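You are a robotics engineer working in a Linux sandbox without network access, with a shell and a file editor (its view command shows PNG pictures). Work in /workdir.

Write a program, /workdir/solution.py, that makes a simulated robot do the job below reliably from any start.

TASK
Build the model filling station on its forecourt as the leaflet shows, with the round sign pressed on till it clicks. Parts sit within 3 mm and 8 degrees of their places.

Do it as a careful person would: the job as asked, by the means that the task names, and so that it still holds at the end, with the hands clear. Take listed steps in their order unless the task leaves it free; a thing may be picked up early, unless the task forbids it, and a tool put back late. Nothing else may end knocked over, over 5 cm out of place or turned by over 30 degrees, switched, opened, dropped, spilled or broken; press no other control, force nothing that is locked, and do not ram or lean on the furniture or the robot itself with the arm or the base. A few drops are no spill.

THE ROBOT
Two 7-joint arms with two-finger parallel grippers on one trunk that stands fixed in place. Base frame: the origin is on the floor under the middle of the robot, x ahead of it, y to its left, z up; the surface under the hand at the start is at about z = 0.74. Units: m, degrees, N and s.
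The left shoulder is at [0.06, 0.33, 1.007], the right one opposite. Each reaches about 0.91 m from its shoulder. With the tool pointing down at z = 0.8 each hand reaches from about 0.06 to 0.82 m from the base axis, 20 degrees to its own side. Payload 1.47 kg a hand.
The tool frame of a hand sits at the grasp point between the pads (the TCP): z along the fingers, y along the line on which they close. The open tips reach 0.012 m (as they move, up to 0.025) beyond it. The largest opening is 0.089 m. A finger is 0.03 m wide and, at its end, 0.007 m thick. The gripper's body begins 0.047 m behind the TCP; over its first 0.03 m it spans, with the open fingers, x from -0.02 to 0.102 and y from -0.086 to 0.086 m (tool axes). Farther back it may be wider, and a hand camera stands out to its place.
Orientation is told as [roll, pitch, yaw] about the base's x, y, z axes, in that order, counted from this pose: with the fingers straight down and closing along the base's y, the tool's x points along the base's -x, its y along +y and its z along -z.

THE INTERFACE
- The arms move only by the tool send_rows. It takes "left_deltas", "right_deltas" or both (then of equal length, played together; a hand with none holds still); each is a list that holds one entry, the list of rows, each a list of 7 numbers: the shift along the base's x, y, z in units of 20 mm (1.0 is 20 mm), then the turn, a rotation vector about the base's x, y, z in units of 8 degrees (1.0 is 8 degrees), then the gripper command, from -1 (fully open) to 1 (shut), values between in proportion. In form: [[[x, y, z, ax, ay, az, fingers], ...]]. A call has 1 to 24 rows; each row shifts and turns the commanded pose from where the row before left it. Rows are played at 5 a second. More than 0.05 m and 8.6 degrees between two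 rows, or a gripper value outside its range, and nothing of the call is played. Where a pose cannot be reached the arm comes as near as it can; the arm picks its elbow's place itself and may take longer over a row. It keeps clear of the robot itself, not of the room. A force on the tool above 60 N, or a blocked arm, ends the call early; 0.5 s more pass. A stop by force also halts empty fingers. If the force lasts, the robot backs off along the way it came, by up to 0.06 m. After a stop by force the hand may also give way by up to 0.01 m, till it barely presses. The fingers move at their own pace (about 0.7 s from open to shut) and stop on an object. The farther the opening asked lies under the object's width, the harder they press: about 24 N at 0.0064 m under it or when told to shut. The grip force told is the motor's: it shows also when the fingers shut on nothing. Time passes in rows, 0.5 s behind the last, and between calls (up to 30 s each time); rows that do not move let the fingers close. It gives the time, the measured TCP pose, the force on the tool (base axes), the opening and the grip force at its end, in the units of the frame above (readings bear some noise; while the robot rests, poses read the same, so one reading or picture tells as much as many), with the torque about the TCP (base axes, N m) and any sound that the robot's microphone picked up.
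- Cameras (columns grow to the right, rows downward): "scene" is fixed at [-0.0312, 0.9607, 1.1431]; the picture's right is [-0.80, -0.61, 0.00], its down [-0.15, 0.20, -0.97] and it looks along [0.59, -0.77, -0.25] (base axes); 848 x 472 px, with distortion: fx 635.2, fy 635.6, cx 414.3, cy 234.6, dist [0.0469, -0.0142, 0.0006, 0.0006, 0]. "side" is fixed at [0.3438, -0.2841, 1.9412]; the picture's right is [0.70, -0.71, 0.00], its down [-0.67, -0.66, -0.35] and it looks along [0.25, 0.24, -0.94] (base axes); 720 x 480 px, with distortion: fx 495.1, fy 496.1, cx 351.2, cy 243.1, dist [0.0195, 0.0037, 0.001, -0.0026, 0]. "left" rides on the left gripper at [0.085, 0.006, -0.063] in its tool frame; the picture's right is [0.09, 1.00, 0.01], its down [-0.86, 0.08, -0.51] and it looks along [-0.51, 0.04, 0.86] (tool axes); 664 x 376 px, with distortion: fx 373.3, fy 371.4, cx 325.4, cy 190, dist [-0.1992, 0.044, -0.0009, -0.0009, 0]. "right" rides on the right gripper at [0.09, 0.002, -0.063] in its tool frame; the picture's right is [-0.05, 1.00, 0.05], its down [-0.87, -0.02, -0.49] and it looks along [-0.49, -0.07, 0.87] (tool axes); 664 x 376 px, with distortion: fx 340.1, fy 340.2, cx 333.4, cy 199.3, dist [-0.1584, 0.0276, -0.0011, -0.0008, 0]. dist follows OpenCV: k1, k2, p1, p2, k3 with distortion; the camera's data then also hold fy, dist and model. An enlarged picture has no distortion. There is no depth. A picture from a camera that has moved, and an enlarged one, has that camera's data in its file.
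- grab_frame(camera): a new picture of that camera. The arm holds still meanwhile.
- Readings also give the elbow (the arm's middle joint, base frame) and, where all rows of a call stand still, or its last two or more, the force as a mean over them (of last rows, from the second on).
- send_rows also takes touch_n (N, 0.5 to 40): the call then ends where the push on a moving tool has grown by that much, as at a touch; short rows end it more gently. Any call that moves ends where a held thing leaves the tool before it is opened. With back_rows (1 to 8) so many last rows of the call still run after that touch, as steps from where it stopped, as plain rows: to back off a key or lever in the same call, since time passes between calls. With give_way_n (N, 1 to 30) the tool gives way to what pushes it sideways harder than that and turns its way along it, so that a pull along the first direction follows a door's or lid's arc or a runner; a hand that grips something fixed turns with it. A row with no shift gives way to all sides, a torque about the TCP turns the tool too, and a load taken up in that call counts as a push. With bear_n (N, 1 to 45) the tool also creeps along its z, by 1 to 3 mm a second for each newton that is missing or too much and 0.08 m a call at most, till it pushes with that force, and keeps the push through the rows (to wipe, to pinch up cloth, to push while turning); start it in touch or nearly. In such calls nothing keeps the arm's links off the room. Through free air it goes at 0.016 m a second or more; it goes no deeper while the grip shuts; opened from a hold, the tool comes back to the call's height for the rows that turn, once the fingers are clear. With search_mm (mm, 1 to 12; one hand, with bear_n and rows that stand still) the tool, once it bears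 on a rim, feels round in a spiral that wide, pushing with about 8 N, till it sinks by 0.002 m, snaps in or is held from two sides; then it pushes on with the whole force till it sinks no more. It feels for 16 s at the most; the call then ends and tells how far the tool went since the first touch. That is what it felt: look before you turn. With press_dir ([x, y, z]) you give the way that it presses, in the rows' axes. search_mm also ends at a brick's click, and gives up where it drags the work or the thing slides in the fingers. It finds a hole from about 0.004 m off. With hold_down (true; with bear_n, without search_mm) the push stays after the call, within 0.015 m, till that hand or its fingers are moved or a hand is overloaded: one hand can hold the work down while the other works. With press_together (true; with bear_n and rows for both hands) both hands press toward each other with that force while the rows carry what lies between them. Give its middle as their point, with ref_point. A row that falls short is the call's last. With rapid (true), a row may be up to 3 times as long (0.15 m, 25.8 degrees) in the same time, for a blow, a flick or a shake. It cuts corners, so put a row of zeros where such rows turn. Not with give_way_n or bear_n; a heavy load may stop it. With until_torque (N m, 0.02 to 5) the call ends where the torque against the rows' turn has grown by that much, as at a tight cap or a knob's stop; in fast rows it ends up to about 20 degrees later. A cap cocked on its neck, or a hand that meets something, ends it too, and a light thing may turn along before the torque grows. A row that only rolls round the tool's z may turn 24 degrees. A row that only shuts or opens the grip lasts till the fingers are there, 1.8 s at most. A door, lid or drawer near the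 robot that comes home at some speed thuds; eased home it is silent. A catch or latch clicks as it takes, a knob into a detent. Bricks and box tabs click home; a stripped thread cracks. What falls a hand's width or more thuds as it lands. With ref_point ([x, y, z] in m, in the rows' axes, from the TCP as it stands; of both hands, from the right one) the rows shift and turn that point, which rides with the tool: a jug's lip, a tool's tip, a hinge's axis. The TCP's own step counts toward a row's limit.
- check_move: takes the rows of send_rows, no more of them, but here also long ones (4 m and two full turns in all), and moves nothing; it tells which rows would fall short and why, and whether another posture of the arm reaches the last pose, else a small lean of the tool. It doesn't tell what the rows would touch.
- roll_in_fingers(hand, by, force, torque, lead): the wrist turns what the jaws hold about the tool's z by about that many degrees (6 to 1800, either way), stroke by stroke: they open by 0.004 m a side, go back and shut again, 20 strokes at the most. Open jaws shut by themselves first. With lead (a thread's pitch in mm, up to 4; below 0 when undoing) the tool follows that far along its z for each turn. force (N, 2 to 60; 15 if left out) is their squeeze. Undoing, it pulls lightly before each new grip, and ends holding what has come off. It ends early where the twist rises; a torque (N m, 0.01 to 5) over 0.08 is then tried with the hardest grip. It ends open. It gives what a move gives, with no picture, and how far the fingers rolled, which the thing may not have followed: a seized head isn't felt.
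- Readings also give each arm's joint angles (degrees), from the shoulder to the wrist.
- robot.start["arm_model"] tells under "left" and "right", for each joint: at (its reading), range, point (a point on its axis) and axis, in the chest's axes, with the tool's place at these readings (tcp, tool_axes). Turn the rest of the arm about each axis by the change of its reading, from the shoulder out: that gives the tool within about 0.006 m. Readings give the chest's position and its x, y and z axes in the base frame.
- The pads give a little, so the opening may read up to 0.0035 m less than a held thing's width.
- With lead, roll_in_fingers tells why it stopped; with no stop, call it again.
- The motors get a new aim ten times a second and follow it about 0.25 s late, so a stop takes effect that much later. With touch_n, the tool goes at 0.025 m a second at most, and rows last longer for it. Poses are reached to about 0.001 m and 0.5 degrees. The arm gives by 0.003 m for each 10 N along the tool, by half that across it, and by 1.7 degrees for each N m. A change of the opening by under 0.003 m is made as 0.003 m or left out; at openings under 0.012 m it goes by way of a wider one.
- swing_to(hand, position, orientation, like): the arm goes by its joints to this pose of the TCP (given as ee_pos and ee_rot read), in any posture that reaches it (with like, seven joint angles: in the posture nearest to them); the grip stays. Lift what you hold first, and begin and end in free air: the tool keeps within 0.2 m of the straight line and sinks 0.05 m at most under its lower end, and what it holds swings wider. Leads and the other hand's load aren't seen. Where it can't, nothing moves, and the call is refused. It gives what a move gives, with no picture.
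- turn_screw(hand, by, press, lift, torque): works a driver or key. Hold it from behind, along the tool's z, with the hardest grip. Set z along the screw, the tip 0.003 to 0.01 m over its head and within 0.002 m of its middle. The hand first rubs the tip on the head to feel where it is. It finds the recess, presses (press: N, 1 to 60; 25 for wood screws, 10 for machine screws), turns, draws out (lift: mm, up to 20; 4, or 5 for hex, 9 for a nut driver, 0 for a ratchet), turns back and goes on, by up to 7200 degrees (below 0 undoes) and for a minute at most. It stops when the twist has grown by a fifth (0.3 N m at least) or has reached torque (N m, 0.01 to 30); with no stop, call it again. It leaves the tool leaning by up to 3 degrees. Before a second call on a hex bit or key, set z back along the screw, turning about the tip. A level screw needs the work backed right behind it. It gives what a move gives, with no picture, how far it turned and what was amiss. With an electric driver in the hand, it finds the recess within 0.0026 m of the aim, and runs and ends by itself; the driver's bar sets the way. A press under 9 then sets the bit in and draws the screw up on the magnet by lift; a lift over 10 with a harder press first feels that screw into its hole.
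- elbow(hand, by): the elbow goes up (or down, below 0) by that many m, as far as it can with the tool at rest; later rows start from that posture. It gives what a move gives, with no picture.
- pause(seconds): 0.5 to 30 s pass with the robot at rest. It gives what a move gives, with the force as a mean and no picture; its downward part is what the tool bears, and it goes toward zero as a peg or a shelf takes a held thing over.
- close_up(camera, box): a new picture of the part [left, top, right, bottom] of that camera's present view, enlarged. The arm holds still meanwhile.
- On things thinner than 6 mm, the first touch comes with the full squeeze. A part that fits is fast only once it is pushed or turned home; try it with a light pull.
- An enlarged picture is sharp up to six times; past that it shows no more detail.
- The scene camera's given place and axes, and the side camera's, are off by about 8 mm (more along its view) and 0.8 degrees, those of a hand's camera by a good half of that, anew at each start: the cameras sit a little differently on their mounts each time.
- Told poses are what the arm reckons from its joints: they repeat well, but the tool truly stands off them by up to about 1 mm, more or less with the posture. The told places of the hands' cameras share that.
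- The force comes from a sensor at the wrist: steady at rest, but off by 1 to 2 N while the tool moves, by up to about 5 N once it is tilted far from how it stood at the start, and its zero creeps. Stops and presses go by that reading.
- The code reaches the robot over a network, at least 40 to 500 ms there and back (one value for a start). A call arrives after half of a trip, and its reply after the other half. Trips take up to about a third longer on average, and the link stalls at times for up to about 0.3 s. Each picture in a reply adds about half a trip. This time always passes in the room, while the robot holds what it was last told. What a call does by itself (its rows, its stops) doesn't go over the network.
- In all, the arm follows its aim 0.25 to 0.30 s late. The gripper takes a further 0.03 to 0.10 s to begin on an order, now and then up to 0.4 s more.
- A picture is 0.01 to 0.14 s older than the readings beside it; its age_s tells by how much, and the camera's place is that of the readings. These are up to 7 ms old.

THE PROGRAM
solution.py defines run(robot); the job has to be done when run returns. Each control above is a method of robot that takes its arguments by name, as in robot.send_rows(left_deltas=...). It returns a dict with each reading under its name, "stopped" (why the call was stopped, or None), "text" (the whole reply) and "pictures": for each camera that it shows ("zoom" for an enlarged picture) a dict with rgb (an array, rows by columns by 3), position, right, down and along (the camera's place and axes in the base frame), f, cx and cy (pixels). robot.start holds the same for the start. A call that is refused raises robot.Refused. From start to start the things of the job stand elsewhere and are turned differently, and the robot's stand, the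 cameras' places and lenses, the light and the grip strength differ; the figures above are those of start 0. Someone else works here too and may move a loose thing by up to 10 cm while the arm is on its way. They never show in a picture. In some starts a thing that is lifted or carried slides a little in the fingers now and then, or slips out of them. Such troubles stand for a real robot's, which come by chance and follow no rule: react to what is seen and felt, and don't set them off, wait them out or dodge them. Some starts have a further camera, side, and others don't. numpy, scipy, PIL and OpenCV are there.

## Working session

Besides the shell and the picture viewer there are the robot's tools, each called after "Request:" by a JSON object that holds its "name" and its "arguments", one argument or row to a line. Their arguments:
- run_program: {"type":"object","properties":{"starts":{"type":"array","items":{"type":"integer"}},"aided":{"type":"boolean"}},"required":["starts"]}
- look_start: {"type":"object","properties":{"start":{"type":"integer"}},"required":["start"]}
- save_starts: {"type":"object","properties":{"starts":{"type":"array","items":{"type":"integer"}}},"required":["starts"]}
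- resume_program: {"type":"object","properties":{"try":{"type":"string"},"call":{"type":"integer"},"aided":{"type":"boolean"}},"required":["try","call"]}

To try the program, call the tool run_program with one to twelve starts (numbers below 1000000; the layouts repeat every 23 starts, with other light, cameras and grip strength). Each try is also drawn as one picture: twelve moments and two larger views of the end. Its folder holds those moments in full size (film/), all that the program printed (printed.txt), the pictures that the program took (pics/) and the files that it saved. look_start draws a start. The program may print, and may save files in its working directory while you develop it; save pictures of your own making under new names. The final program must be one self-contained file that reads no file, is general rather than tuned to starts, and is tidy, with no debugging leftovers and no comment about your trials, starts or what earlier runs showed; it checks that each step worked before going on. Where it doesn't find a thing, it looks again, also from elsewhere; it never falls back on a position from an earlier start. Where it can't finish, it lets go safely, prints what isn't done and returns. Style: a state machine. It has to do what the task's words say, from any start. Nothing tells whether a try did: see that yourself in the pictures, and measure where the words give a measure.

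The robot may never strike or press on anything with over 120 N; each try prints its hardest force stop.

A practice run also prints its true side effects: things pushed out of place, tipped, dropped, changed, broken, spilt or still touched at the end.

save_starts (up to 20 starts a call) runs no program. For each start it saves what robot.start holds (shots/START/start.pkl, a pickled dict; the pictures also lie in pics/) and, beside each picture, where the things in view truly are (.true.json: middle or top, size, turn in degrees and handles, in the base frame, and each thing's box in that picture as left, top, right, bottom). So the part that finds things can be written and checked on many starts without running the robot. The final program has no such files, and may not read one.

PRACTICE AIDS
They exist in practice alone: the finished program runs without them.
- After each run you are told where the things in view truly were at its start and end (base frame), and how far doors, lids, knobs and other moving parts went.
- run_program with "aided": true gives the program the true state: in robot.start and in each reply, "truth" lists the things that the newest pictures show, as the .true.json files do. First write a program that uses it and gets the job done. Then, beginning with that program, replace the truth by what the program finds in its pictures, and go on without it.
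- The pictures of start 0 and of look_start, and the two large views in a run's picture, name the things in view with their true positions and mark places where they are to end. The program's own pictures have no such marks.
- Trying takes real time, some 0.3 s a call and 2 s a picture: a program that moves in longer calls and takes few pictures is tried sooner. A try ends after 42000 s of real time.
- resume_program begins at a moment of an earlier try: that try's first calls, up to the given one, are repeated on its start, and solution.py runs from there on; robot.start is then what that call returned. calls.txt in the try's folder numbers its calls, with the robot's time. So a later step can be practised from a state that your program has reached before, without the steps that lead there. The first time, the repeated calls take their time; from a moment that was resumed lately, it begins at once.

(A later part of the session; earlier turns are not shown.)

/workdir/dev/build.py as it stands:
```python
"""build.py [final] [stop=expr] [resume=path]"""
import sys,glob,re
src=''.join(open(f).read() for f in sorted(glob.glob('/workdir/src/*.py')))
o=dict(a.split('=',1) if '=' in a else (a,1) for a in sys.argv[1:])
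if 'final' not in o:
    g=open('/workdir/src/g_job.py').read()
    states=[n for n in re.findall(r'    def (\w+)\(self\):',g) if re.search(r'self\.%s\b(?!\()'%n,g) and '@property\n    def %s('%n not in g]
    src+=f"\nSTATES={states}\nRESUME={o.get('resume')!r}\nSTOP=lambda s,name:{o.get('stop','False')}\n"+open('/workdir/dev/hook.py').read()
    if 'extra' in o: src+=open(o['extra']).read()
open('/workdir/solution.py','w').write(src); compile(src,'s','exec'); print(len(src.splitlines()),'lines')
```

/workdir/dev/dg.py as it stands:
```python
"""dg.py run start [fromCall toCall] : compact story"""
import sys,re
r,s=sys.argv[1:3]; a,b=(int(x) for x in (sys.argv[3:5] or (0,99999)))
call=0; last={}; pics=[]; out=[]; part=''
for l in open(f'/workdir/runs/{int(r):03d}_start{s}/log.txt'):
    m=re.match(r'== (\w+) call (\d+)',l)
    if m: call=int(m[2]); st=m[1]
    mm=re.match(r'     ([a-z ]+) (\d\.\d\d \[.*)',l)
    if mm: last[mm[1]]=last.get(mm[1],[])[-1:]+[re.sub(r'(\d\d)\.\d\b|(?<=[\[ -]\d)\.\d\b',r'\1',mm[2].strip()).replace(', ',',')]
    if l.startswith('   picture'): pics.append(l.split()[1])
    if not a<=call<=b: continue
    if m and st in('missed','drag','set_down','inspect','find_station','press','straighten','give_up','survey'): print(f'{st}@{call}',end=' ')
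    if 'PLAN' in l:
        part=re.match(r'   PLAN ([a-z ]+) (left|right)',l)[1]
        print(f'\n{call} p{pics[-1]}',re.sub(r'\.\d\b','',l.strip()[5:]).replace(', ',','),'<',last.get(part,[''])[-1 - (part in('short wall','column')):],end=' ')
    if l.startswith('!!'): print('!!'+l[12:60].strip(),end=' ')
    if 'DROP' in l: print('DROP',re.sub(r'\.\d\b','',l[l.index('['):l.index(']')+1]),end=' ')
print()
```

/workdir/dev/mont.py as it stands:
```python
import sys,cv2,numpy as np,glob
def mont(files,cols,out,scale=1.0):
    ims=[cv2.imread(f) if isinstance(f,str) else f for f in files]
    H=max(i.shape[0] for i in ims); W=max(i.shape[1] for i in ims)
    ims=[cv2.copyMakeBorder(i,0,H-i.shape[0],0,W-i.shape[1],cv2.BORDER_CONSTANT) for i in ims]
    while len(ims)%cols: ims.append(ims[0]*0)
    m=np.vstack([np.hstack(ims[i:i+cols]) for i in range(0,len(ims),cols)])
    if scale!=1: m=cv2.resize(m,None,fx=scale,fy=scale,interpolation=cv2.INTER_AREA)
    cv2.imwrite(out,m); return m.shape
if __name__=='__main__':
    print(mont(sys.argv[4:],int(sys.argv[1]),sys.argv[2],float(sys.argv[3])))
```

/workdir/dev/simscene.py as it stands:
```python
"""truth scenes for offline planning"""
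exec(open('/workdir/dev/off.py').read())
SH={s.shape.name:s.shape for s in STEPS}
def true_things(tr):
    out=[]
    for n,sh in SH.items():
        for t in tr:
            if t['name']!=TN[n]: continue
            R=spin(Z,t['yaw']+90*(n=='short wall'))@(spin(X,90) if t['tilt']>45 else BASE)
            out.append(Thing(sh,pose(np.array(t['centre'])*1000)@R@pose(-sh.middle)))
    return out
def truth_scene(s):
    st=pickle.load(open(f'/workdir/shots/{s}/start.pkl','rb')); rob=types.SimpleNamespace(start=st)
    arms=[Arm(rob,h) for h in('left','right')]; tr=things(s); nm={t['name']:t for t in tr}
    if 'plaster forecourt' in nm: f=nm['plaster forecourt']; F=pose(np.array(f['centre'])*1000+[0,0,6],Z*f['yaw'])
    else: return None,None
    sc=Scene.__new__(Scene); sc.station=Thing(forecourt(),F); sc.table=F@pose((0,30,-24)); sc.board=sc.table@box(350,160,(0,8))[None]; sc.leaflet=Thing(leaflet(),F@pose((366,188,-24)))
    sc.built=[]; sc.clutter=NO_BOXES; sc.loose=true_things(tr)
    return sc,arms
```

```bash
cd /workdir && cat src/f_plan.py
```

```text
# ---------------------------------------------------------------------------- planning

OPENING = 10.0  # how much wider than the part the fingers open
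HOVER = pose(-60 * Z)  # from a grasp back to where the hand waits and looks
LIFT = pose(22 * Z)  # frees a part from its holder
WAITING = 16.0  # height over the rim of its seat at which a held part is measured
LEANS = {0: 40, 5: 15, 12: 10, 19: 7}  # sideways leans for a longer reach, and how deep the pads may then grip


def leaning(lean, widths):
    """Leans the tool sideways about its fingertips."""
    tips = np.multiply.outer(fingertip(widths) - 4, Z)
    return pose(tips, lean * X) @ pose(-tips)


def cheapest(costs, count):
    """The indices of up to so many of the lowest finite costs."""
    return np.argwhere(costs < np.inf)[np.argsort(costs[costs < np.inf])[:count]]


def opened(width):
    return min(width + OPENING, WIDE_OPEN)


class Grasps:
    """The ways to hold a shape: the tool's poses in its frame, their widths, depths and merits."""

    def __init__(self, shape, shell):
        turns = (spin(Y, np.arange(0, 360, 10))[:, None] @ spin(Z, [0, 180])).reshape(-1, 1, 4, 4)
        self.shape, self.shell, found = shape, shell, []
        for hold, width in shape.holds:
            tip = fingertip(width)
            shifts = pose(lattice([-11, 0, 11], [0], np.array([0, 3, 6, 9, 16, 27]) - tip))
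            tools = (hold @ turns @ shifts).reshape(-1, 4, 4)
            hand = np.concatenate([finger_boxes(width + 3), grown(shell, 3)])
            tools = tools[clearance(tools[:, None] @ hand, shape.solids, 1.0) > 0.3]
            pad = lattice(np.arange(-14, 15, 2), [width / 2 - 1.5], tip - np.arange(1, 40, 2))
            touching = inside(carry(tools, pad).reshape(-1, 3), shape.solids).reshape(len(tools), -1)
            depths = (touching * (tip - pad[:, 2])).max(1)
            merits = 2.5 * np.sqrt(touching.mean(1)) + 0.005 * hold[2, 3] - 0.01 * abs(hold[0, 3])
            found.append([column[touching.mean(1) > 0.03] for column in (tools, width + 0 * depths, depths, merits)])
        self.tools, self.widths, self.depths, self.merits = (np.concatenate(column) for column in zip(*found))

    def usable(self, up):
        """Which of them keep the hand off the ground, while the shape rests on it with this side up."""
        tools = self.shape.resting(up) @ self.tools
        return corners(tools[:, None] @ self.hands(...))[..., 2].min(1) > 1.5

    def hands(self, chosen):
        """Boxes that the hand takes up as it opens from these grasps, in the tool frame."""
        widths, which = np.unique(self.widths[chosen], return_inverse=True)
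        return np.array([np.concatenate([finger_boxes(width)[::5], finger_boxes(opened(width)), self.shell])
                         for width in widths])[which]


@dataclass
class Plan:
    """Which arm takes which thing how, and where it puts it."""
    arm: Arm
    thing: Thing
    step: Step
    grasp: np.ndarray  # the tool's pose in the thing's frame
    width: float
    lean: float

    @property
    def take(self):
        return self.thing.place @ self.grasp @ leaning(self.lean, self.width)

    @property
    def held(self):
        """The likeliest grasp once the leaning fingers have shut."""
        return self.grasp @ leaning(self.lean / 2, self.width)


class Planner:
    """Finds a grasp that works where a part lies and where it belongs, or a place to regrip it."""

    def __init__(self, arms, scene):
        self.arms, self.scene = arms, scene
        shell = np.concatenate([arms[0].shell, arms[1].shell[-2:-1]])
        self.grasps = {shape: Grasps(shape, shell) for shape in dict.fromkeys(step.shape for step in STEPS)}

    def obstacles(self, thing):
        return np.concatenate([self.scene.obstacles(thing), self.scene.clutter])

    def rate(self, thing, places, chosen, lean=0):
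        """How good the chosen grasps are with the thing at these places, by arm, place and grasp."""
        grasps, obstacles = self.grasps[thing.shape], self.obstacles(thing)
        tools = places[:, None] @ grasps.tools[chosen] @ leaning(lean, grasps.widths[chosen])
        tilts = angle_between(tools[..., :3, 2], -Z)
        scores = np.full((2, *tilts.shape), -np.inf)
        where = np.argwhere((tilts < 95) & (grasps.depths[chosen] <= LEANS[abs(lean)]))
        for batch in np.array_split(where, len(where) // 600 + 1) if len(where) else ():
            hands = tools[batch[:, 0], batch[:, 1], None] @ grasps.hands(chosen[batch[:, 1]])
            aloft = clearance(hands, self.scene.floor, 2.0) > 1.5
            gaps = clearance(hands[aloft], obstacles, 10.0)
            place, grasp = batch[aloft][gaps > 2].T
            for index, arm in enumerate(self.arms) if len(place) else ():
                joints, reached = arm.solve(tools[place, grasp])
                links = arm.body(tools[place, grasp], joints, NO_BOXES)
                reached &= clearance(links, np.concatenate([self.scene.floor, self.scene.leaflet.boxes]), 9.0) > 8
                ease = np.minimum(joints - arm.limits[:, 0], arm.limits[:, 1] - joints).min(1).clip(max=30) / 30
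                camera_tilt = angle_between((tools[place, grasp] @ arm.mount)[:, :3, 2], -Z)
                score = 0.2 * gaps[gaps > 2] + ease - tilts[place, grasp] / 90 - camera_tilt / 120
                scores[index, place, grasp] = np.where(reached, score, -np.inf)
        return scores

    def takes(self, plan):
        """Whether the open hand can get to the part and lift it."""
        arm, thing, take = plan.arm, plan.thing, plan.take
        obstacles, hand = np.concatenate([self.obstacles(thing), self.scene.floor]), arm.hand(opened(plan.width))
        everything = np.concatenate([obstacles, thing.boxes])
        return (arm.passes(np.array([take, *line(take, take @ HOVER, 12)]), hand, everything)
                and arm.passes(line(take, LIFT @ take, 12), hand, obstacles)
                and clearance((LIFT @ thing.boxes)[None], obstacles)[0] > -2
                and arm.route(take @ HOVER, hand, everything, start=arm.home) is not None)

    def puts(self, plan, start):
        """Whether the hand can bring the part from this pose of the tool to its place, and leave it there."""
        arm, step, grasp, goal = plan.arm, plan.step, plan.grasp, self.scene.goal(plan.step)
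        obstacles, shut = np.concatenate([self.obstacles(plan.thing), self.scene.floor]), arm.hand(plan.width)
        tools = goal @ np.array([step.entering(10, step.depth + WAITING), step.entering(0, step.depth), BASE]) @ grasp
        loaded = np.concatenate([shut, inv(grasp) @ step.shape.solids])
        tools[1:] = pose(5 * Z * (step not in STEPS)) @ tools[1:]  # on the board, the fingers may touch down first
        return (arm.passes(tools, shut, obstacles)
                and arm.passes(line(tools[-1] @ HOVER, tools[-1], 12), arm.hand(opened(plan.width)), obstacles)
                and arm.route(tools[0], loaded, obstacles, start=start) is not None)

    def best(self, thing, scores, steps, chosen, lean):
        """The best plan that works; scores go by arm, twin, step and chosen grasp."""
        grasps, place = self.grasps[thing.shape], thing.place
        scores = scores + RANDOM.normal(0, 0.05, scores.shape)
        for _ in range(40):
            if scores.max() == -np.inf:
                break
            arm, twin, step, grasp = np.unravel_index(scores.argmax(), scores.shape)
            thing.place = place @ thing.shape.twins[twin]
            tool = grasps.tools[chosen[grasp]]
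            plan = Plan(self.arms[arm], thing, steps[step], tool, grasps.widths[chosen[grasp]], lean)
            outcomes = [plan] + [replace(plan, grasp=plan.held)] * bool(lean)
            if self.takes(plan) and all(self.puts(outcome, LIFT @ plan.take) for outcome in outcomes):
                return plan
            scores[arm, twin, step] -= 0.6 * (apart(grasps.tools[chosen], tool)[1] < 15)
            scores[arm, twin, step, grasp] = -np.inf
        thing.place = place
        return None

    def resting_places(self, thing, up, arms):
        """Steps that put the thing down with this side up on empty spots of the board, near all of these arms."""
        scene = self.scene
        spots = grounded(scene.area(20), scene.floor)
        spots = spots[inside(spots - Z, grown(scene.board, [-25, -25, 0])) & ~inside(spots + Z, scene.station.boxes)]
        turns = pose(turn=turn_of(scene.table)) @ spin(Z, np.arange(0, 360, 30))
        places = (pose(spots)[:, None] @ turns @ thing.shape.resting(up)).reshape(-1, 4, 4)
        room = clearance(places[:, None] @ thing.shape.solids, self.obstacles(thing), 35.0)
        feet = carry(places, thing.shape.corners) * [1, 1, 0] + (origin(scene.table)[2] + 4) * Z
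        room[~inside(feet.reshape(-1, 3), grown(scene.board, 5)).reshape(len(places), -1).all(1)] = 0
        distance = np.max([norm(origin(places) - arm.shoulder, axis=1) for arm in arms], axis=0)
        merit = np.where(room > 12, room - 0.2 * distance.clip(650) + RANDOM.normal(0, 8, len(room)), -np.inf)
        merit = merit.reshape(len(spots), -1)
        order = np.argsort(-merit, axis=0)[:6] * merit.shape[1] + np.arange(merit.shape[1])
        return [Step(thing.shape, inv(scene.station.place) @ places[index], 0)
                for index in order.flat if merit.flat[index] > -np.inf]

    def direct(self, thing, step, taking, putting, lean):
        return self.best(thing, (taking + putting)[:, :, None], [step], np.arange(taking.shape[-1]), lean)

    def staged(self, thing, step, taking, putting, lean):
        """A plan that sets the thing down where it can be taken in a way that suits the step, or comes nearer to that."""
        def pick(scores):
            order = np.argsort(-scores + RANDOM.normal(0, 0.6, len(scores)))
            return order[usable[order] & (scores[order] > -np.inf)][:120]

        grasps, options = self.grasps[step.shape], []
        arms = [self.arms[scores.max((1, 2)).argmax()] for scores in (taking, putting)]
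        worth = np.maximum(putting, -2 - angle_between(grasps.tools[:, :3, 2], -Z) / 15)
        for up in step.shape.ups:
            usable = grasps.usable(up)
            first, second = pick(taking.max((0, 1)) + grasps.merits), pick(worth.max((0, 1)))
            rests = self.resting_places(thing, up, arms[:1]) + self.resting_places(thing, up, arms) if len(first) else []
            if rests:
                places = np.array([self.scene.goal(rest) for rest in rests])
                onward = (self.rate(thing, places, second) + worth[:, :, second]).max((0, 2)).clip(min=-15)
                onward -= apart(places, self.scene.goal(step))[1] / 120
                down = self.rate(thing, places, first) + grasps.merits[first] + onward[:, None]
                options.append((taking[:, :, None, first] + down[:, None], rests, first))
        plans = (self.best(thing, *option, lean) for option in sorted(options, key=lambda option: -option[0].max()))
        return next(filter(None, plans), None)

    def plan(self, step, things):
        """A plan that builds in one of the things for this step, or else lays it ready for its turn, or None."""
        shape, ways = things[0].shape, list(itertools.product([self.staged], LEANS))
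        if shape is step.shape:
            ways = [(self.direct, 0), (self.direct, 5), *ways]
        else:
            step = next(step for step in STEPS[::-1] if step.shape is shape)
        merits = self.grasps[shape].merits
        every = np.arange(len(merits))
        putting = {thing: self.rate(thing, self.scene.goal(step)[None], every) + merits for thing in things}
        things = [thing for thing in things if putting[thing].max() > -np.inf] or things
        for way, size in ways:
            options = [(self.rate(thing, thing.place @ shape.twins, every, lean), thing, lean)
                       for thing in things for lean in {size, -size}]
            for taking, thing, lean in sorted(options, key=lambda option: -(option[0] + merits).max()):
                plan = taking.max() > -np.inf and way(thing, step, taking, putting[thing], lean)
                if plan:
                    return plan
        return None

    def aside(self, plan):
        """The plan, changed so that it sets the held part down on the board."""
        def tilt(option):
            return angle_between((self.scene.goal(option.step) @ option.grasp)[:3, 2], -Z).round(-1)

        shape = plan.thing.shape
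        options = [replace(plan, step=rest, grasp=twin @ plan.grasp) for up in shape.ups
                   for rest in self.resting_places(plan.thing, up, [plan.arm]) for twin in shape.twins]
        for option in sorted(options, key=tilt):
            if tilt(option) < 90 and self.puts(option, plan.arm.tool):
                return option
        raise Trouble(f"there is no place to set the {shape.name} down")

    def dragging(self, thing):
        """An arm, a pose of its shut fingertips on top of the thing, and a shift that draws it into the open."""
        obstacles = self.obstacles(thing)
        barriers = obstacles[carry(obstacles, CUBE)[..., 2].max(1) > corners(thing.boxes)[:, 2].min() + 2.5]
        shifts = np.multiply.outer(np.arange(0, 71, 10), rotate(spin(Z, np.arange(0, 360, 15)), X))
        moved = pose(shifts).reshape(-1, 1, 4, 4) @ thing.boxes
        low, high = (clearance(pose(lift * Z) @ moved, barriers, 45.0).reshape(len(shifts), -1) for lift in (0, 50))
        far = np.min([norm(thing.middle + shifts - arm.shoulder, axis=-1) for arm in self.arms], axis=0).clip(700)
        merit = low.clip(max=25) + high - 0.15 * norm(shifts, axis=-1) - 0.3 * far + RANDOM.normal(0, 2, low.shape)
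        if not self.grasps[thing.shape].usable(thing.place[2, :3]).any():
            merit -= 100 * unit(shifts) @ thing.place[:3, 2]  # tips it onto its foot
        merit[np.minimum.accumulate(low) < np.clip(low[0, 0], -3, 0) - 2] = -np.inf
        marks, upward = carry(thing.place, thing.shape.spots[:, 0]), rotate(thing.place, thing.shape.spots[:, 1])[:, 2] > 0.7
        marks = np.array(sorted(marks[upward], key=lambda mark: norm(mark - thing.middle) + RANDOM.normal(0, 3))[:25])
        tips = [0 * Z, *np.multiply.outer([12, 25, 40, 55, 70], shifts[1, ::2] / 10).reshape(-1, 3)]
        turns = (pose(turn=tips)[:, None] @ spin(Z, np.arange(0, 360, 30)) @ DOWN).reshape(-1, 4, 4)
        lowest = fingertip(0) * Z - np.sign(turns[:, 2, :3].round(2)) * [14, 6, 0]
        tools = pose(marks)[:, None] @ turns @ pose(-lowest)
        obstacles = np.concatenate([obstacles, self.scene.floor])
        gaps = clearance(tools.reshape(-1, 1, 4, 4) @ self.arms[0].hand(0), obstacles, 10.0).reshape(len(marks), -1)
        cost = norm(marks - thing.middle, axis=1)[:, None] + angle_between(turns[:, :3, 2], -Z) / 2 - 2 * gaps
        cost = np.where([(gaps > 2) & arm.solve(LIFT @ tools[0])[1] for arm in self.arms], cost, np.inf)
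        for length, way in cheapest(-merit[2:], 8):
            for index, mark, turn in cheapest(cost, 100):
                arm, tool, shift = self.arms[index], tools[mark, turn], shifts[2 + length, way]
                course = np.concatenate([line(LIFT @ tool, tool, 12), line(tool, pose(shift) @ tool, 12)])
                if arm.passes(course, arm.hand(0), obstacles) and arm.route(LIFT @ tool, arm.hand(0), obstacles, arm.home):
                    return arm, tool, shift
        raise Trouble(f"there is no way to get at the {thing.shape.name}")

    def pressing(self, point):
        """An arm, and a pose as upright as may be with its shut fingertips just over this point."""
        obstacles = np.concatenate([self.obstacles(None), self.scene.floor])
        for tilt, arm in itertools.product(range(0, 41, 5), self.arms):
            outward = unit((point - arm.shoulder) * [1, 1, 0])
            for roll in (0, 90, -90, 45, -45, 135, -135):
                bearing = np.degrees(np.arctan2(outward[1], outward[0])) + roll
                tool = pose(point + 10 * Z, tilt * np.cross(outward, Z)) @ spin(Z, bearing) @ spin(X, 180)
                tool = tool @ pose(-fingertip(0) * Z)
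                joints, reached = arm.solve(pose(np.outer([-30, 0, 25], Z)) @ tool)
                if reached.all() and joints[:, 3].min() > 45 and arm.route(tool, arm.hand(0), obstacles, arm.home):
                    return arm, tool
        raise Trouble("no hand gets over the sign")


def viewpoint_route(arm, points, distances, obstacles, keep_out, blockers, earlier, spread, twist):
    """A route to a camera pose that shows the points from another side than the earlier ones, or None."""
    middle = points.mean(0)
    tips = [(0, 0), *itertools.product((16, 30, 44, 58), range(0, 360, 30))]
    sides = np.array([spin(Z, bearing) @ spin(Y, tip) for tip, bearing in tips])
    eyes = (pose(middle) @ sides[:, None] @ pose(np.outer(distances, Z))).reshape(-1, 4, 4)
    covered = np.repeat([hidden(eye, points, blockers).mean() for eye in origin(eyes)], 8)
    dip = np.clip(22 - np.degrees(norm(points - middle, axis=1).max() / min(distances)), 0, 8)  # shows them over the fingers
    cameras = (eyes[:, None] @ spin(Z, np.arange(0, 360, 45)) @ DOWN @ spin(X, -dip)).reshape(-1, 4, 4)
    cost = (70 * covered + 0.08 * norm(origin(cameras) - middle, axis=1) + RANDOM.normal(0, 2, len(cameras))
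            + 0.3 * np.abs(angle_between(cameras[:, :3, 2], -Z) - 28))
    if earlier:
        cost -= angle_between(cameras[:, None, :3, 2], np.array(earlier)[:, :3, 2]).min(1).clip(max=spread)
        turns = np.stack(np.broadcast_arrays(cameras, *earlier), axis=1)[..., :3, :3]
        variety = np.linalg.svd((turns - turns.mean(1, keepdims=True)).reshape(len(turns), -1, 3), compute_uv=False)
        cost -= twist * (variety @ [0.1, 0.1, 1])  # the camera's mount shows only in turns about all its axes
    tools = cameras @ inv(arm.mount)
    upright = (angle_between(tools[:, :3, 2], -Z) < 70) & (clearance(tools[:, None] @ arm.riding, keep_out, 21.0) > 20)
    tools, cost = tools[upright], cost[upright]
    joints, reached = arm.solve(tools)
    order = np.argsort(cost + 0.1 * np.abs(joints - arm.joints).max(1) + 0.5 * (45 - joints[:, 3]).clip(0))
    order = order[reached[order]][:400]
    order = order[clearance(arm.body(tools[order], joints[order], arm.riding), obstacles) > 25]
    routes = (arm.route(tool, arm.riding, obstacles) for tool in tools[order[:8]])
    return next((route for route in routes if route is not None), None)
```

```bash
cd /workdir && python3 dev/build.py final && cp solution.py tmp/final_055.py && python3 dev/dg.py 55 2408 | tail -n 12 | cut -c1-400
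```

```text
2299 lines
survey@52 
81 p28 short wall left w8 tilt 10/10 [0,0,67] [180,-10,0] < ['0.84 [704,245,754] [0,-0,82]', '0.71 [726,315,754] [1,-0,88]'] DROP [-162, 107, 47] !!dropped short wall') survey@106 
126 p39 short wall left w8 tilt 10/10 [0,0,67] [180,-10,0] < ['0.77 [731,172,754] [0,0,127]', '0.74 [704,245,754] [0,0,82]'] 
160 p47 short wall left w8 tilt 20/20 [-13,-0,74] [180,-20,0] < ['0.74 [704,245,754] [0,0,82]', '0.80 [705,245,754] [0,0,82]'] 
196 p55 long wall left w8 tilt 40/40 [-3,0,91] [180,-40,0] < ['0.72 [779,273,754] [0,-0,89]'] DROP [-267, 149, 11] !!dropped long wall') survey@219 drag@243 drag@255 drag@266 drag@279 drag@291 drag@303 
309 p84 long wall left w76 tilt 0/90 [41,13,38] [90,0,0] STAGE < ['0.88 [804,274,766] [90,0,-88]'] 
```

Request:
{"name": "run_program", "arguments": {
  "starts": [1043,1044,1045,1046,1047]
}}

```text
start 1043: the program ran to its end; ended at 1917 s after 873 calls; force stops 0; side effects: none; picture: runs/056_start1043/film.png
truly, at the start (base frame, m): shop front middle [0.761, 0.245, 0.793], turned 90.0 degrees; long shop wall middle [0.673, 0.237, 0.793], turned 93.0 degrees; short shop wall middle [0.729, 0.27, 0.793], turned -168.0 degrees; short shop wall middle [0.708, 0.206, 0.793], turned 180.0 degrees; shop roof middle [0.576, 0.265, 0.765], turned -80.0 degrees; red fuel pump middle [0.643, -0.25, 0.785], turned -162.0 degrees; green fuel pump middle [0.674, -0.272, 0.785], turned 171.0 degrees; canopy column middle [0.73, -0.223, 0.806], turned 78.0 degrees; canopy column middle [0.731, -0.263, 0.806], turned 82.0 degrees; station canopy middle [0.469, -0.239, 0.761], turned -48.0 degrees; sign pole middle [0.764, -0.339, 0.805], turned 93.0 degrees; model taxi middle [0.466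, 0.218, 0.768], turned -130.0 degrees; round sign middle [0.595, -0.349, 0.762], turned 150.0 degrees; plaster forecourt middle [0.605, -0.016, 0.765], turned -90.0 degrees; blue project board middle [0.635, -0.016, 0.757], turned -90.0 degrees
truly, at the end (base frame, m): shop front middle [0.641, -0.099, 0.799], turned -90.0 degrees; long shop wall middle [0.685, -0.098, 0.799], turned -90.0 degrees; short shop wall middle [0.663, -0.15, 0.799], turned -90.0 degrees; short shop wall middle [0.664, -0.048, 0.799], turned 90.0 degrees; shop roof middle [0.576, 0.265, 0.765], turned -80.0 degrees; red fuel pump middle [0.643, -0.25, 0.785], turned -162.0 degrees; green fuel pump middle [0.674, -0.272, 0.785], turned 171.0 degrees; canopy column middle [0.73, -0.223, 0.806], turned 78.0 degrees; canopy column middle [0.731, -0.263, 0.806], turned 82.0 degrees; station canopy middle [0.469, -0.239, 0.761], turned -48.0 degrees; sign pole middle [0.764, -0.339, 0.805], turned 93.0 degrees; model taxi middle [0.466, 0.218, 0.768], turned -130.0 degrees; round sign middle [0.595, -0.349, 0.762], turned 150.0 degrees
choose: the roof is not to be seen
choose: the roof is not to be seen
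choose: the roof is not to be seen
choose: the roof is not to be seen
choose: the roof is not to be seen
choose: the roof is not to be seen
choose: the roof is not to be seen
choose: the roof is not to be seen
choose: the roof is not to be seen
choose: the roof is not to be seen
choose: the roof is not to be seen
choose: the roof is not to be seen
choose: the roof is not to be seen
choose: the roof is not to be seen
Not done: roof, red pump, green pump, column, column, canopy, pole, sign, taxi, click of the sign

start 1044: the program ran to its end; ended at 1284 s after 660 calls; force stops 0; side effects: none; picture: runs/056_start1044/film.png
truly, at the start (base frame, m): shop front middle [0.518, -0.218, 0.78], turned 85.0 degrees; long shop wall middle [0.588, -0.205, 0.78], turned 86.0 degrees; short shop wall middle [0.549, -0.252, 0.78], turned -8.0 degrees; short shop wall middle [0.56, -0.173, 0.78], turned -8.0 degrees; shop roof middle [0.667, -0.24, 0.751], turned -115.0 degrees; red fuel pump middle [0.709, 0.313, 0.771], turned 95.0 degrees; green fuel pump middle [0.668, 0.239, 0.771], turned 141.0 degrees; canopy column middle [0.583, 0.238, 0.792], turned -106.0 degrees; canopy column middle [0.588, 0.316, 0.792], turned -100.0 degrees; station canopy middle [0.846, 0.253, 0.748], turned 0.0 degrees; sign pole middle [0.622, 0.376, 0.792], turned -117.0 degrees; model taxi middle [0.756, -0.291, 0.758], turned -102.0 degrees; round sign middle [0.664, 0.387, 0.747], turned 30.0 degrees; model filling station leaflet middle [0.462, 0.435, 0.867], turned 82.0 degrees; club t-shirt middle [0.394, 0.042, 0.771], its own corners (two of the hem, then the upper outer ends) [[0.412, 0.121, 0.736], [0.418, 0.039, 0.735], [0.296, 0.037, 0.737],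 [0.469, 0.091, 0.738]], the middle of its top edge [0.33, -0.043, 0.736], 17% lying open; blue project board middle [0.663, 0.037, 0.744], turned 82.0 degrees
truly, at the end (base frame, m): shop front middle [0.669, 0.119, 0.786], turned 82.0 degrees; long shop wall middle [0.625, 0.126, 0.786], turned -98.0 degrees; short shop wall middle [0.639, 0.072, 0.786], turned 82.0 degrees; short shop wall middle [0.654, 0.173, 0.786], turned -98.0 degrees; shop roof middle [0.647, 0.123, 0.829], turned 82.0 degrees; red fuel pump middle [0.696, -0.029, 0.783], turned 81.0 degrees; green fuel pump middle [0.702, 0.011, 0.783], turned 82.0 degrees; canopy column middle [0.708, 0.051, 0.798], turned 172.0 degrees; canopy column middle [0.69, -0.068, 0.798], turned 171.0 degrees; station canopy middle [0.699, -0.009, 0.85], turned -98.0 degrees; sign pole middle [0.771, 0.141, 0.796], turned -99.0 degrees; model taxi middle [0.753, -0.016, 0.772], turned 82.0 degrees; round sign middle [0.771, 0.141, 0.866], turned 82.0 degrees; model filling station leaflet middle [0.458, 0.435, 0.867], turned 82.0 degrees
take: the hand met something on its way to the pole
The filling station is built.

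start 1045: the program ran to its end; ended at 1317 s after 619 calls; force stops 0; side effects: none; picture: runs/056_start1045/film.png
truly, at the start (base frame, m): shop front middle [0.657, 0.256, 0.794], turned 92.0 degrees; long shop wall middle [0.762, 0.259, 0.794], turned 92.0 degrees; short shop wall middle [0.708, 0.298, 0.794], turned -178.0 degrees; short shop wall middle [0.694, 0.199, 0.794], turned -168.0 degrees; shop roof middle [0.589, 0.254, 0.765], turned -70.0 degrees; red fuel pump middle [0.683, -0.271, 0.785], turned -47.0 degrees; green fuel pump middle [0.66, -0.236, 0.785], turned 99.0 degrees; canopy column middle [0.749, -0.236, 0.806], turned 79.0 degrees; canopy column middle [0.779, -0.245, 0.806], turned 109.0 degrees; station canopy middle [0.561, -0.27, 0.762], turned -121.0 degrees; sign pole middle [0.771, -0.343, 0.806], turned 108.0 degrees; model taxi middle [0.508, 0.298, 0.772], turned 85.0 degrees; round sign middle [0.67, -0.308, 0.782], turned 150.0 degrees; plaster forecourt middle [0.614, -0.007, 0.766], turned -88.0 degrees; blue project board middle [0.644, -0.006, 0.758], turned -88.0 degrees
truly, at the end (base frame, m): shop front middle [0.652, -0.089, 0.8], turned -88.0 degrees; long shop wall middle [0.696, -0.088, 0.8], turned 92.0 degrees; short shop wall middle [0.674, -0.037, 0.8], turned 92.0 degrees; short shop wall middle [0.676, -0.139, 0.8], turned -88.0 degrees; shop roof middle [0.675, -0.089, 0.843], turned 91.0 degrees; red fuel pump middle [0.6, 0.052, 0.797], turned 92.0 degrees; green fuel pump middle [0.602, 0.012, 0.797], turned 91.0 degrees; canopy column middle [0.599, 0.092, 0.812], turned -178.0 degrees; canopy column middle [0.602, -0.028, 0.812], turned 2.0 degrees; station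 canopy middle [0.6, 0.032, 0.864], turned 92.0 degrees; sign pole middle [0.555, -0.127, 0.81], turned 92.0 degrees; model taxi middle [0.547, 0.031, 0.786], turned -88.0 degrees; round sign middle [0.555, -0.127, 0.88], turned 92.0 degrees
The filling station is built.

start 1046: the program ran to its end; ended at 1376 s after 692 calls; force stops 0; side effects: none; picture: runs/056_start1046/film.png
truly, at the start (base frame, m): shop front middle [0.732, 0.425, 0.794], turned 81.0 degrees; long shop wall middle [0.649, 0.419, 0.794], turned -90.0 degrees; short shop wall middle [0.685, 0.453, 0.794], turned 171.0 degrees; short shop wall middle [0.682, 0.376, 0.794], turned 179.0 degrees; shop roof middle [0.589, 0.4, 0.766], turned -82.0 degrees; red fuel pump middle [0.634, -0.048, 0.786], turned -83.0 degrees; green fuel pump middle [0.652, -0.096, 0.786], turned 64.0 degrees; canopy column middle [0.744, -0.053, 0.807], turned 94.0 degrees; canopy column middle [0.744, -0.108, 0.807], turned 4.0 degrees; station canopy middle [0.487, -0.115, 0.762], turned -74.0 degrees; sign pole middle [0.73, -0.181, 0.806], turned 76.0 degrees; model taxi middle [0.437, 0.42, 0.769], turned 23.0 degrees; round sign middle [0.674, -0.167, 0.763], turned -50.0 degrees; plaster forecourt middle [0.6, 0.157, 0.766], turned -90.0 degrees; blue project board middle [0.629, 0.157, 0.758], turned -90.0 degrees
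truly, at the end (base frame, m): shop front middle [0.634, 0.075, 0.8], turned -90.0 degrees; long shop wall middle [0.679, 0.075, 0.8], turned -90.0 degrees; short shop wall middle [0.657, 0.126, 0.8], turned 90.0 degrees; short shop wall middle [0.657, 0.024, 0.8], turned -90.0 degrees; shop roof middle [0.657, 0.075, 0.844], turned 90.0 degrees; red fuel pump middle [0.586, 0.217, 0.798], turned 90.0 degrees; green fuel pump middle [0.586, 0.177, 0.798], turned 90.0 degrees; canopy column middle [0.586, 0.137, 0.813], turned 180.0 degrees; canopy column middle [0.586, 0.257, 0.813], turned -90.0 degrees; station canopy middle [0.586, 0.197, 0.864], turned -90.0 degrees; sign pole middle [0.536, 0.039, 0.81], turned -89.0 degrees; model taxi middle [0.532, 0.196, 0.787], turned -90.0 degrees; round sign middle [0.536, 0.039, 0.881], turned 90.0 degrees
bring: stopped (left hand): the held thing left the tool; the commanded pose is now the measured one
The filling station is built.

start 1047: the program ran to its end; ended at 1124 s after 632 calls; force stops 0; side effects: none; picture: runs/056_start1047/film.png
truly, at the start (base frame, m): shop front middle [0.671, 0.288, 0.784], turned 92.0 degrees; long shop wall middle [0.776, 0.292, 0.784], turned 92.0 degrees; short shop wall middle [0.698, 0.332, 0.784], turned -179.0 degrees; short shop wall middle [0.702, 0.257, 0.784], turned 179.0 degrees; shop roof middle [0.553, 0.25, 0.756], turned 16.0 degrees; red fuel pump middle [0.706, -0.226, 0.776], turned 102.0 degrees; green fuel pump middle [0.68, -0.196, 0.776], turned -35.0 degrees; canopy column middle [0.773, -0.202, 0.797], turned -177.0 degrees; canopy column middle [0.772, -0.255, 0.797], turned 105.0 degrees; station canopy middle [0.525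, -0.25, 0.752], turned -169.0 degrees; sign pole middle [0.786, -0.29, 0.796], turned 92.0 degrees; model taxi middle [0.347, 0.292, 0.755], turned 93.0 degrees; round sign middle [0.699, -0.309, 0.753], turned 90.0 degrees; plaster forecourt middle [0.63, 0.025, 0.756], turned -88.0 degrees; blue project board middle [0.66, 0.026, 0.748], turned -88.0 degrees
truly, at the end (base frame, m): shop front middle [0.668, -0.056, 0.79], turned -88.0 degrees; long shop wall middle [0.713, -0.055, 0.79], turned 92.0 degrees; short shop wall middle [0.693, -0.106, 0.79], turned -88.0 degrees; short shop wall middle [0.689, -0.004, 0.79], turned 92.0 degrees; shop roof middle [0.691, -0.055, 0.834], turned 92.0 degrees; red fuel pump middle [0.615, 0.084, 0.788], turned -88.0 degrees; green fuel pump middle [0.617, 0.044, 0.788], turned -87.0 degrees; canopy column middle [0.614, 0.124, 0.803], turned -88.0 degrees; canopy column middle [0.618, 0.004, 0.803], turned 92.0 degrees; station canopy middle [0.616, 0.064, 0.854], turned 92.0 degrees; sign pole middle [0.572, -0.096, 0.8], turned 91.0 degrees; model taxi middle [0.562, 0.062, 0.777], turned -88.0 degrees; round sign middle [0.572, -0.096, 0.871], turned 90.0 degrees
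The filling station is built.
```

```bash
cd /workdir && ls runs/056_start1043 && ls runs/056_start1043/pics | wc -l && ls runs/056_start1043/pics | head -8 && cat dev/ev.py && cat dev/st.py && cat dev/show.py && head -70 runs/056_start1043/calls.txt | cut -c1-100 | tail -20
```

```text
calls.txt
film
film.png
pics
printed.txt
solution.py
576
000_left.json
000_left.png
000_right.json
000_right.png
000_scene.json
000_scene.png
000_side.json
000_side.png
"""ev.py run:start... : first survey again offline; identity margins, and differences from what the run found"""
import sys; A=sys.argv[1:]
exec(open('/workdir/dev/st.py').read())
for a in A:
    r,s=map(int,a.split(':')); V,S,tr,calls,start=load2(f'{r:03d}_start{s}')
    L=open(f'/workdir/runs/{r:03d}_start{s}/log.txt').read(); c=int(re.search(r'== choose call (\d+)',L)[1])
    _,B=restore(f'/workdir/runs/{r:03d}_start{s}/st/{c}.pkl',planner=False); sc=B.scene; old=sc.loose; sc.loose=[]; sc.first_things=[]
    vs=[V[i] for i,x in enumerate(S) if x['tag']=='survey' and x['call']<=c]
    for v in vs: arm=B.arms[v.arm.side=='right']; v.arm.correction=arm.correction; v.arm.offset=arm.offset
    t=time.time(); sc.review(vs); [sc.recheck(k,vs) for k in KINDS]; t=time.time()-t; out=[]
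    for th in sc.loose:
        if th.shape.name in('taxi','shop front','long wall','canopy','roof'):
            o=sc.obstacles(th); alike=[k for k in KINDS if th.shape in k][0]
            alt=[sighted(sh,p,vs,o).score for sh in alike for i,p in enumerate(th.mix_ups(sh)) if i or sh is not th.shape]
            out.append(f"{th.shape.name[:4]} {th.score:.2f}/{max(alt):.2f}")
        d=min((norm(th.middle-o.middle)+apart(th.place@th.shape.twins,o.place)[1].min()/3 for o in old if o.shape is th.shape),default=99)
        if d>3: out.append(f'DIFF {th.shape.name} {d:.0f} {th.score:.2f} {th.middle.round()}')
    print(a,f'{t:.0f}s','|'.join(out),[s.name for s in sc.missing()] or '',flush=True)
"""state(run,start,call) -> name, Builder (offline)"""
import sys,os,glob,re,time
sys.path.insert(0,'/workdir/dev')
exec(open('/workdir/dev/simscene.py').read())
_h=open('/workdir/dev/hook.py').read()
exec(_h[_h.index('def unflat'):_h.index('for _n in STATES')])
def state(run,start,call): return restore(f'/workdir/runs/{run:03d}_start{start}/st/{call}.pkl')
"""show.py run[_startS] cols scale indices|tags -> tmp/m.png"""
import sys,pickle,glob; sys.path.insert(0,'/workdir/dev')
from mont import mont
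import cv2
r=sys.argv[1].split(':')
d=glob.glob(f'/workdir/runs/{int(r[0]):03d}_'+('start'+r[1] if len(r)>1 else '*'))[0]
S=pickle.load(open(d+'/shots.pkl','rb'))
if isinstance(S,tuple): S=S[0]
if len(sys.argv)==2: print(' '.join(f"{i}:{s['tag']}" for i,s in enumerate(S))); sys.exit()
sel=[]
for a in sys.argv[4:]:
    sel+=[int(a)] if a.lstrip('-').isdigit() else [i for i,s in enumerate(S) if a in s['tag']]
ims=[]
for i in sel:
    im=S[i]['rgb']; im=(im if im.ndim==3 else cv2.imdecode(im,1))[...,::-1].copy(); cv2.putText(im,str(i),(5,22),0,.8,(0,255,255),2); ims.append(im)
print(mont(ims,int(sys.argv[2]),'/workdir/tmp/m.png',float(sys.argv[3])))
51 98.3 s swing_to
52 98.5 s close_up
53 101.5 s swing_to
54 101.6 s close_up
55 104.3 s swing_to
56 106.5 s swing_to
57 106.7 s close_up
58 109.1 s swing_to
59 109.2 s close_up
60 111.8 s swing_to
61 113.3 s swing_to
62 113.5 s close_up
63 116.4 s swing_to
64 116.6 s close_up
65 118.9 s swing_to
66 120.9 s swing_to
67 123.4 s swing_to
68 125.0 s swing_to
69 125.2 s close_up
70 128.6 s swing_to
```

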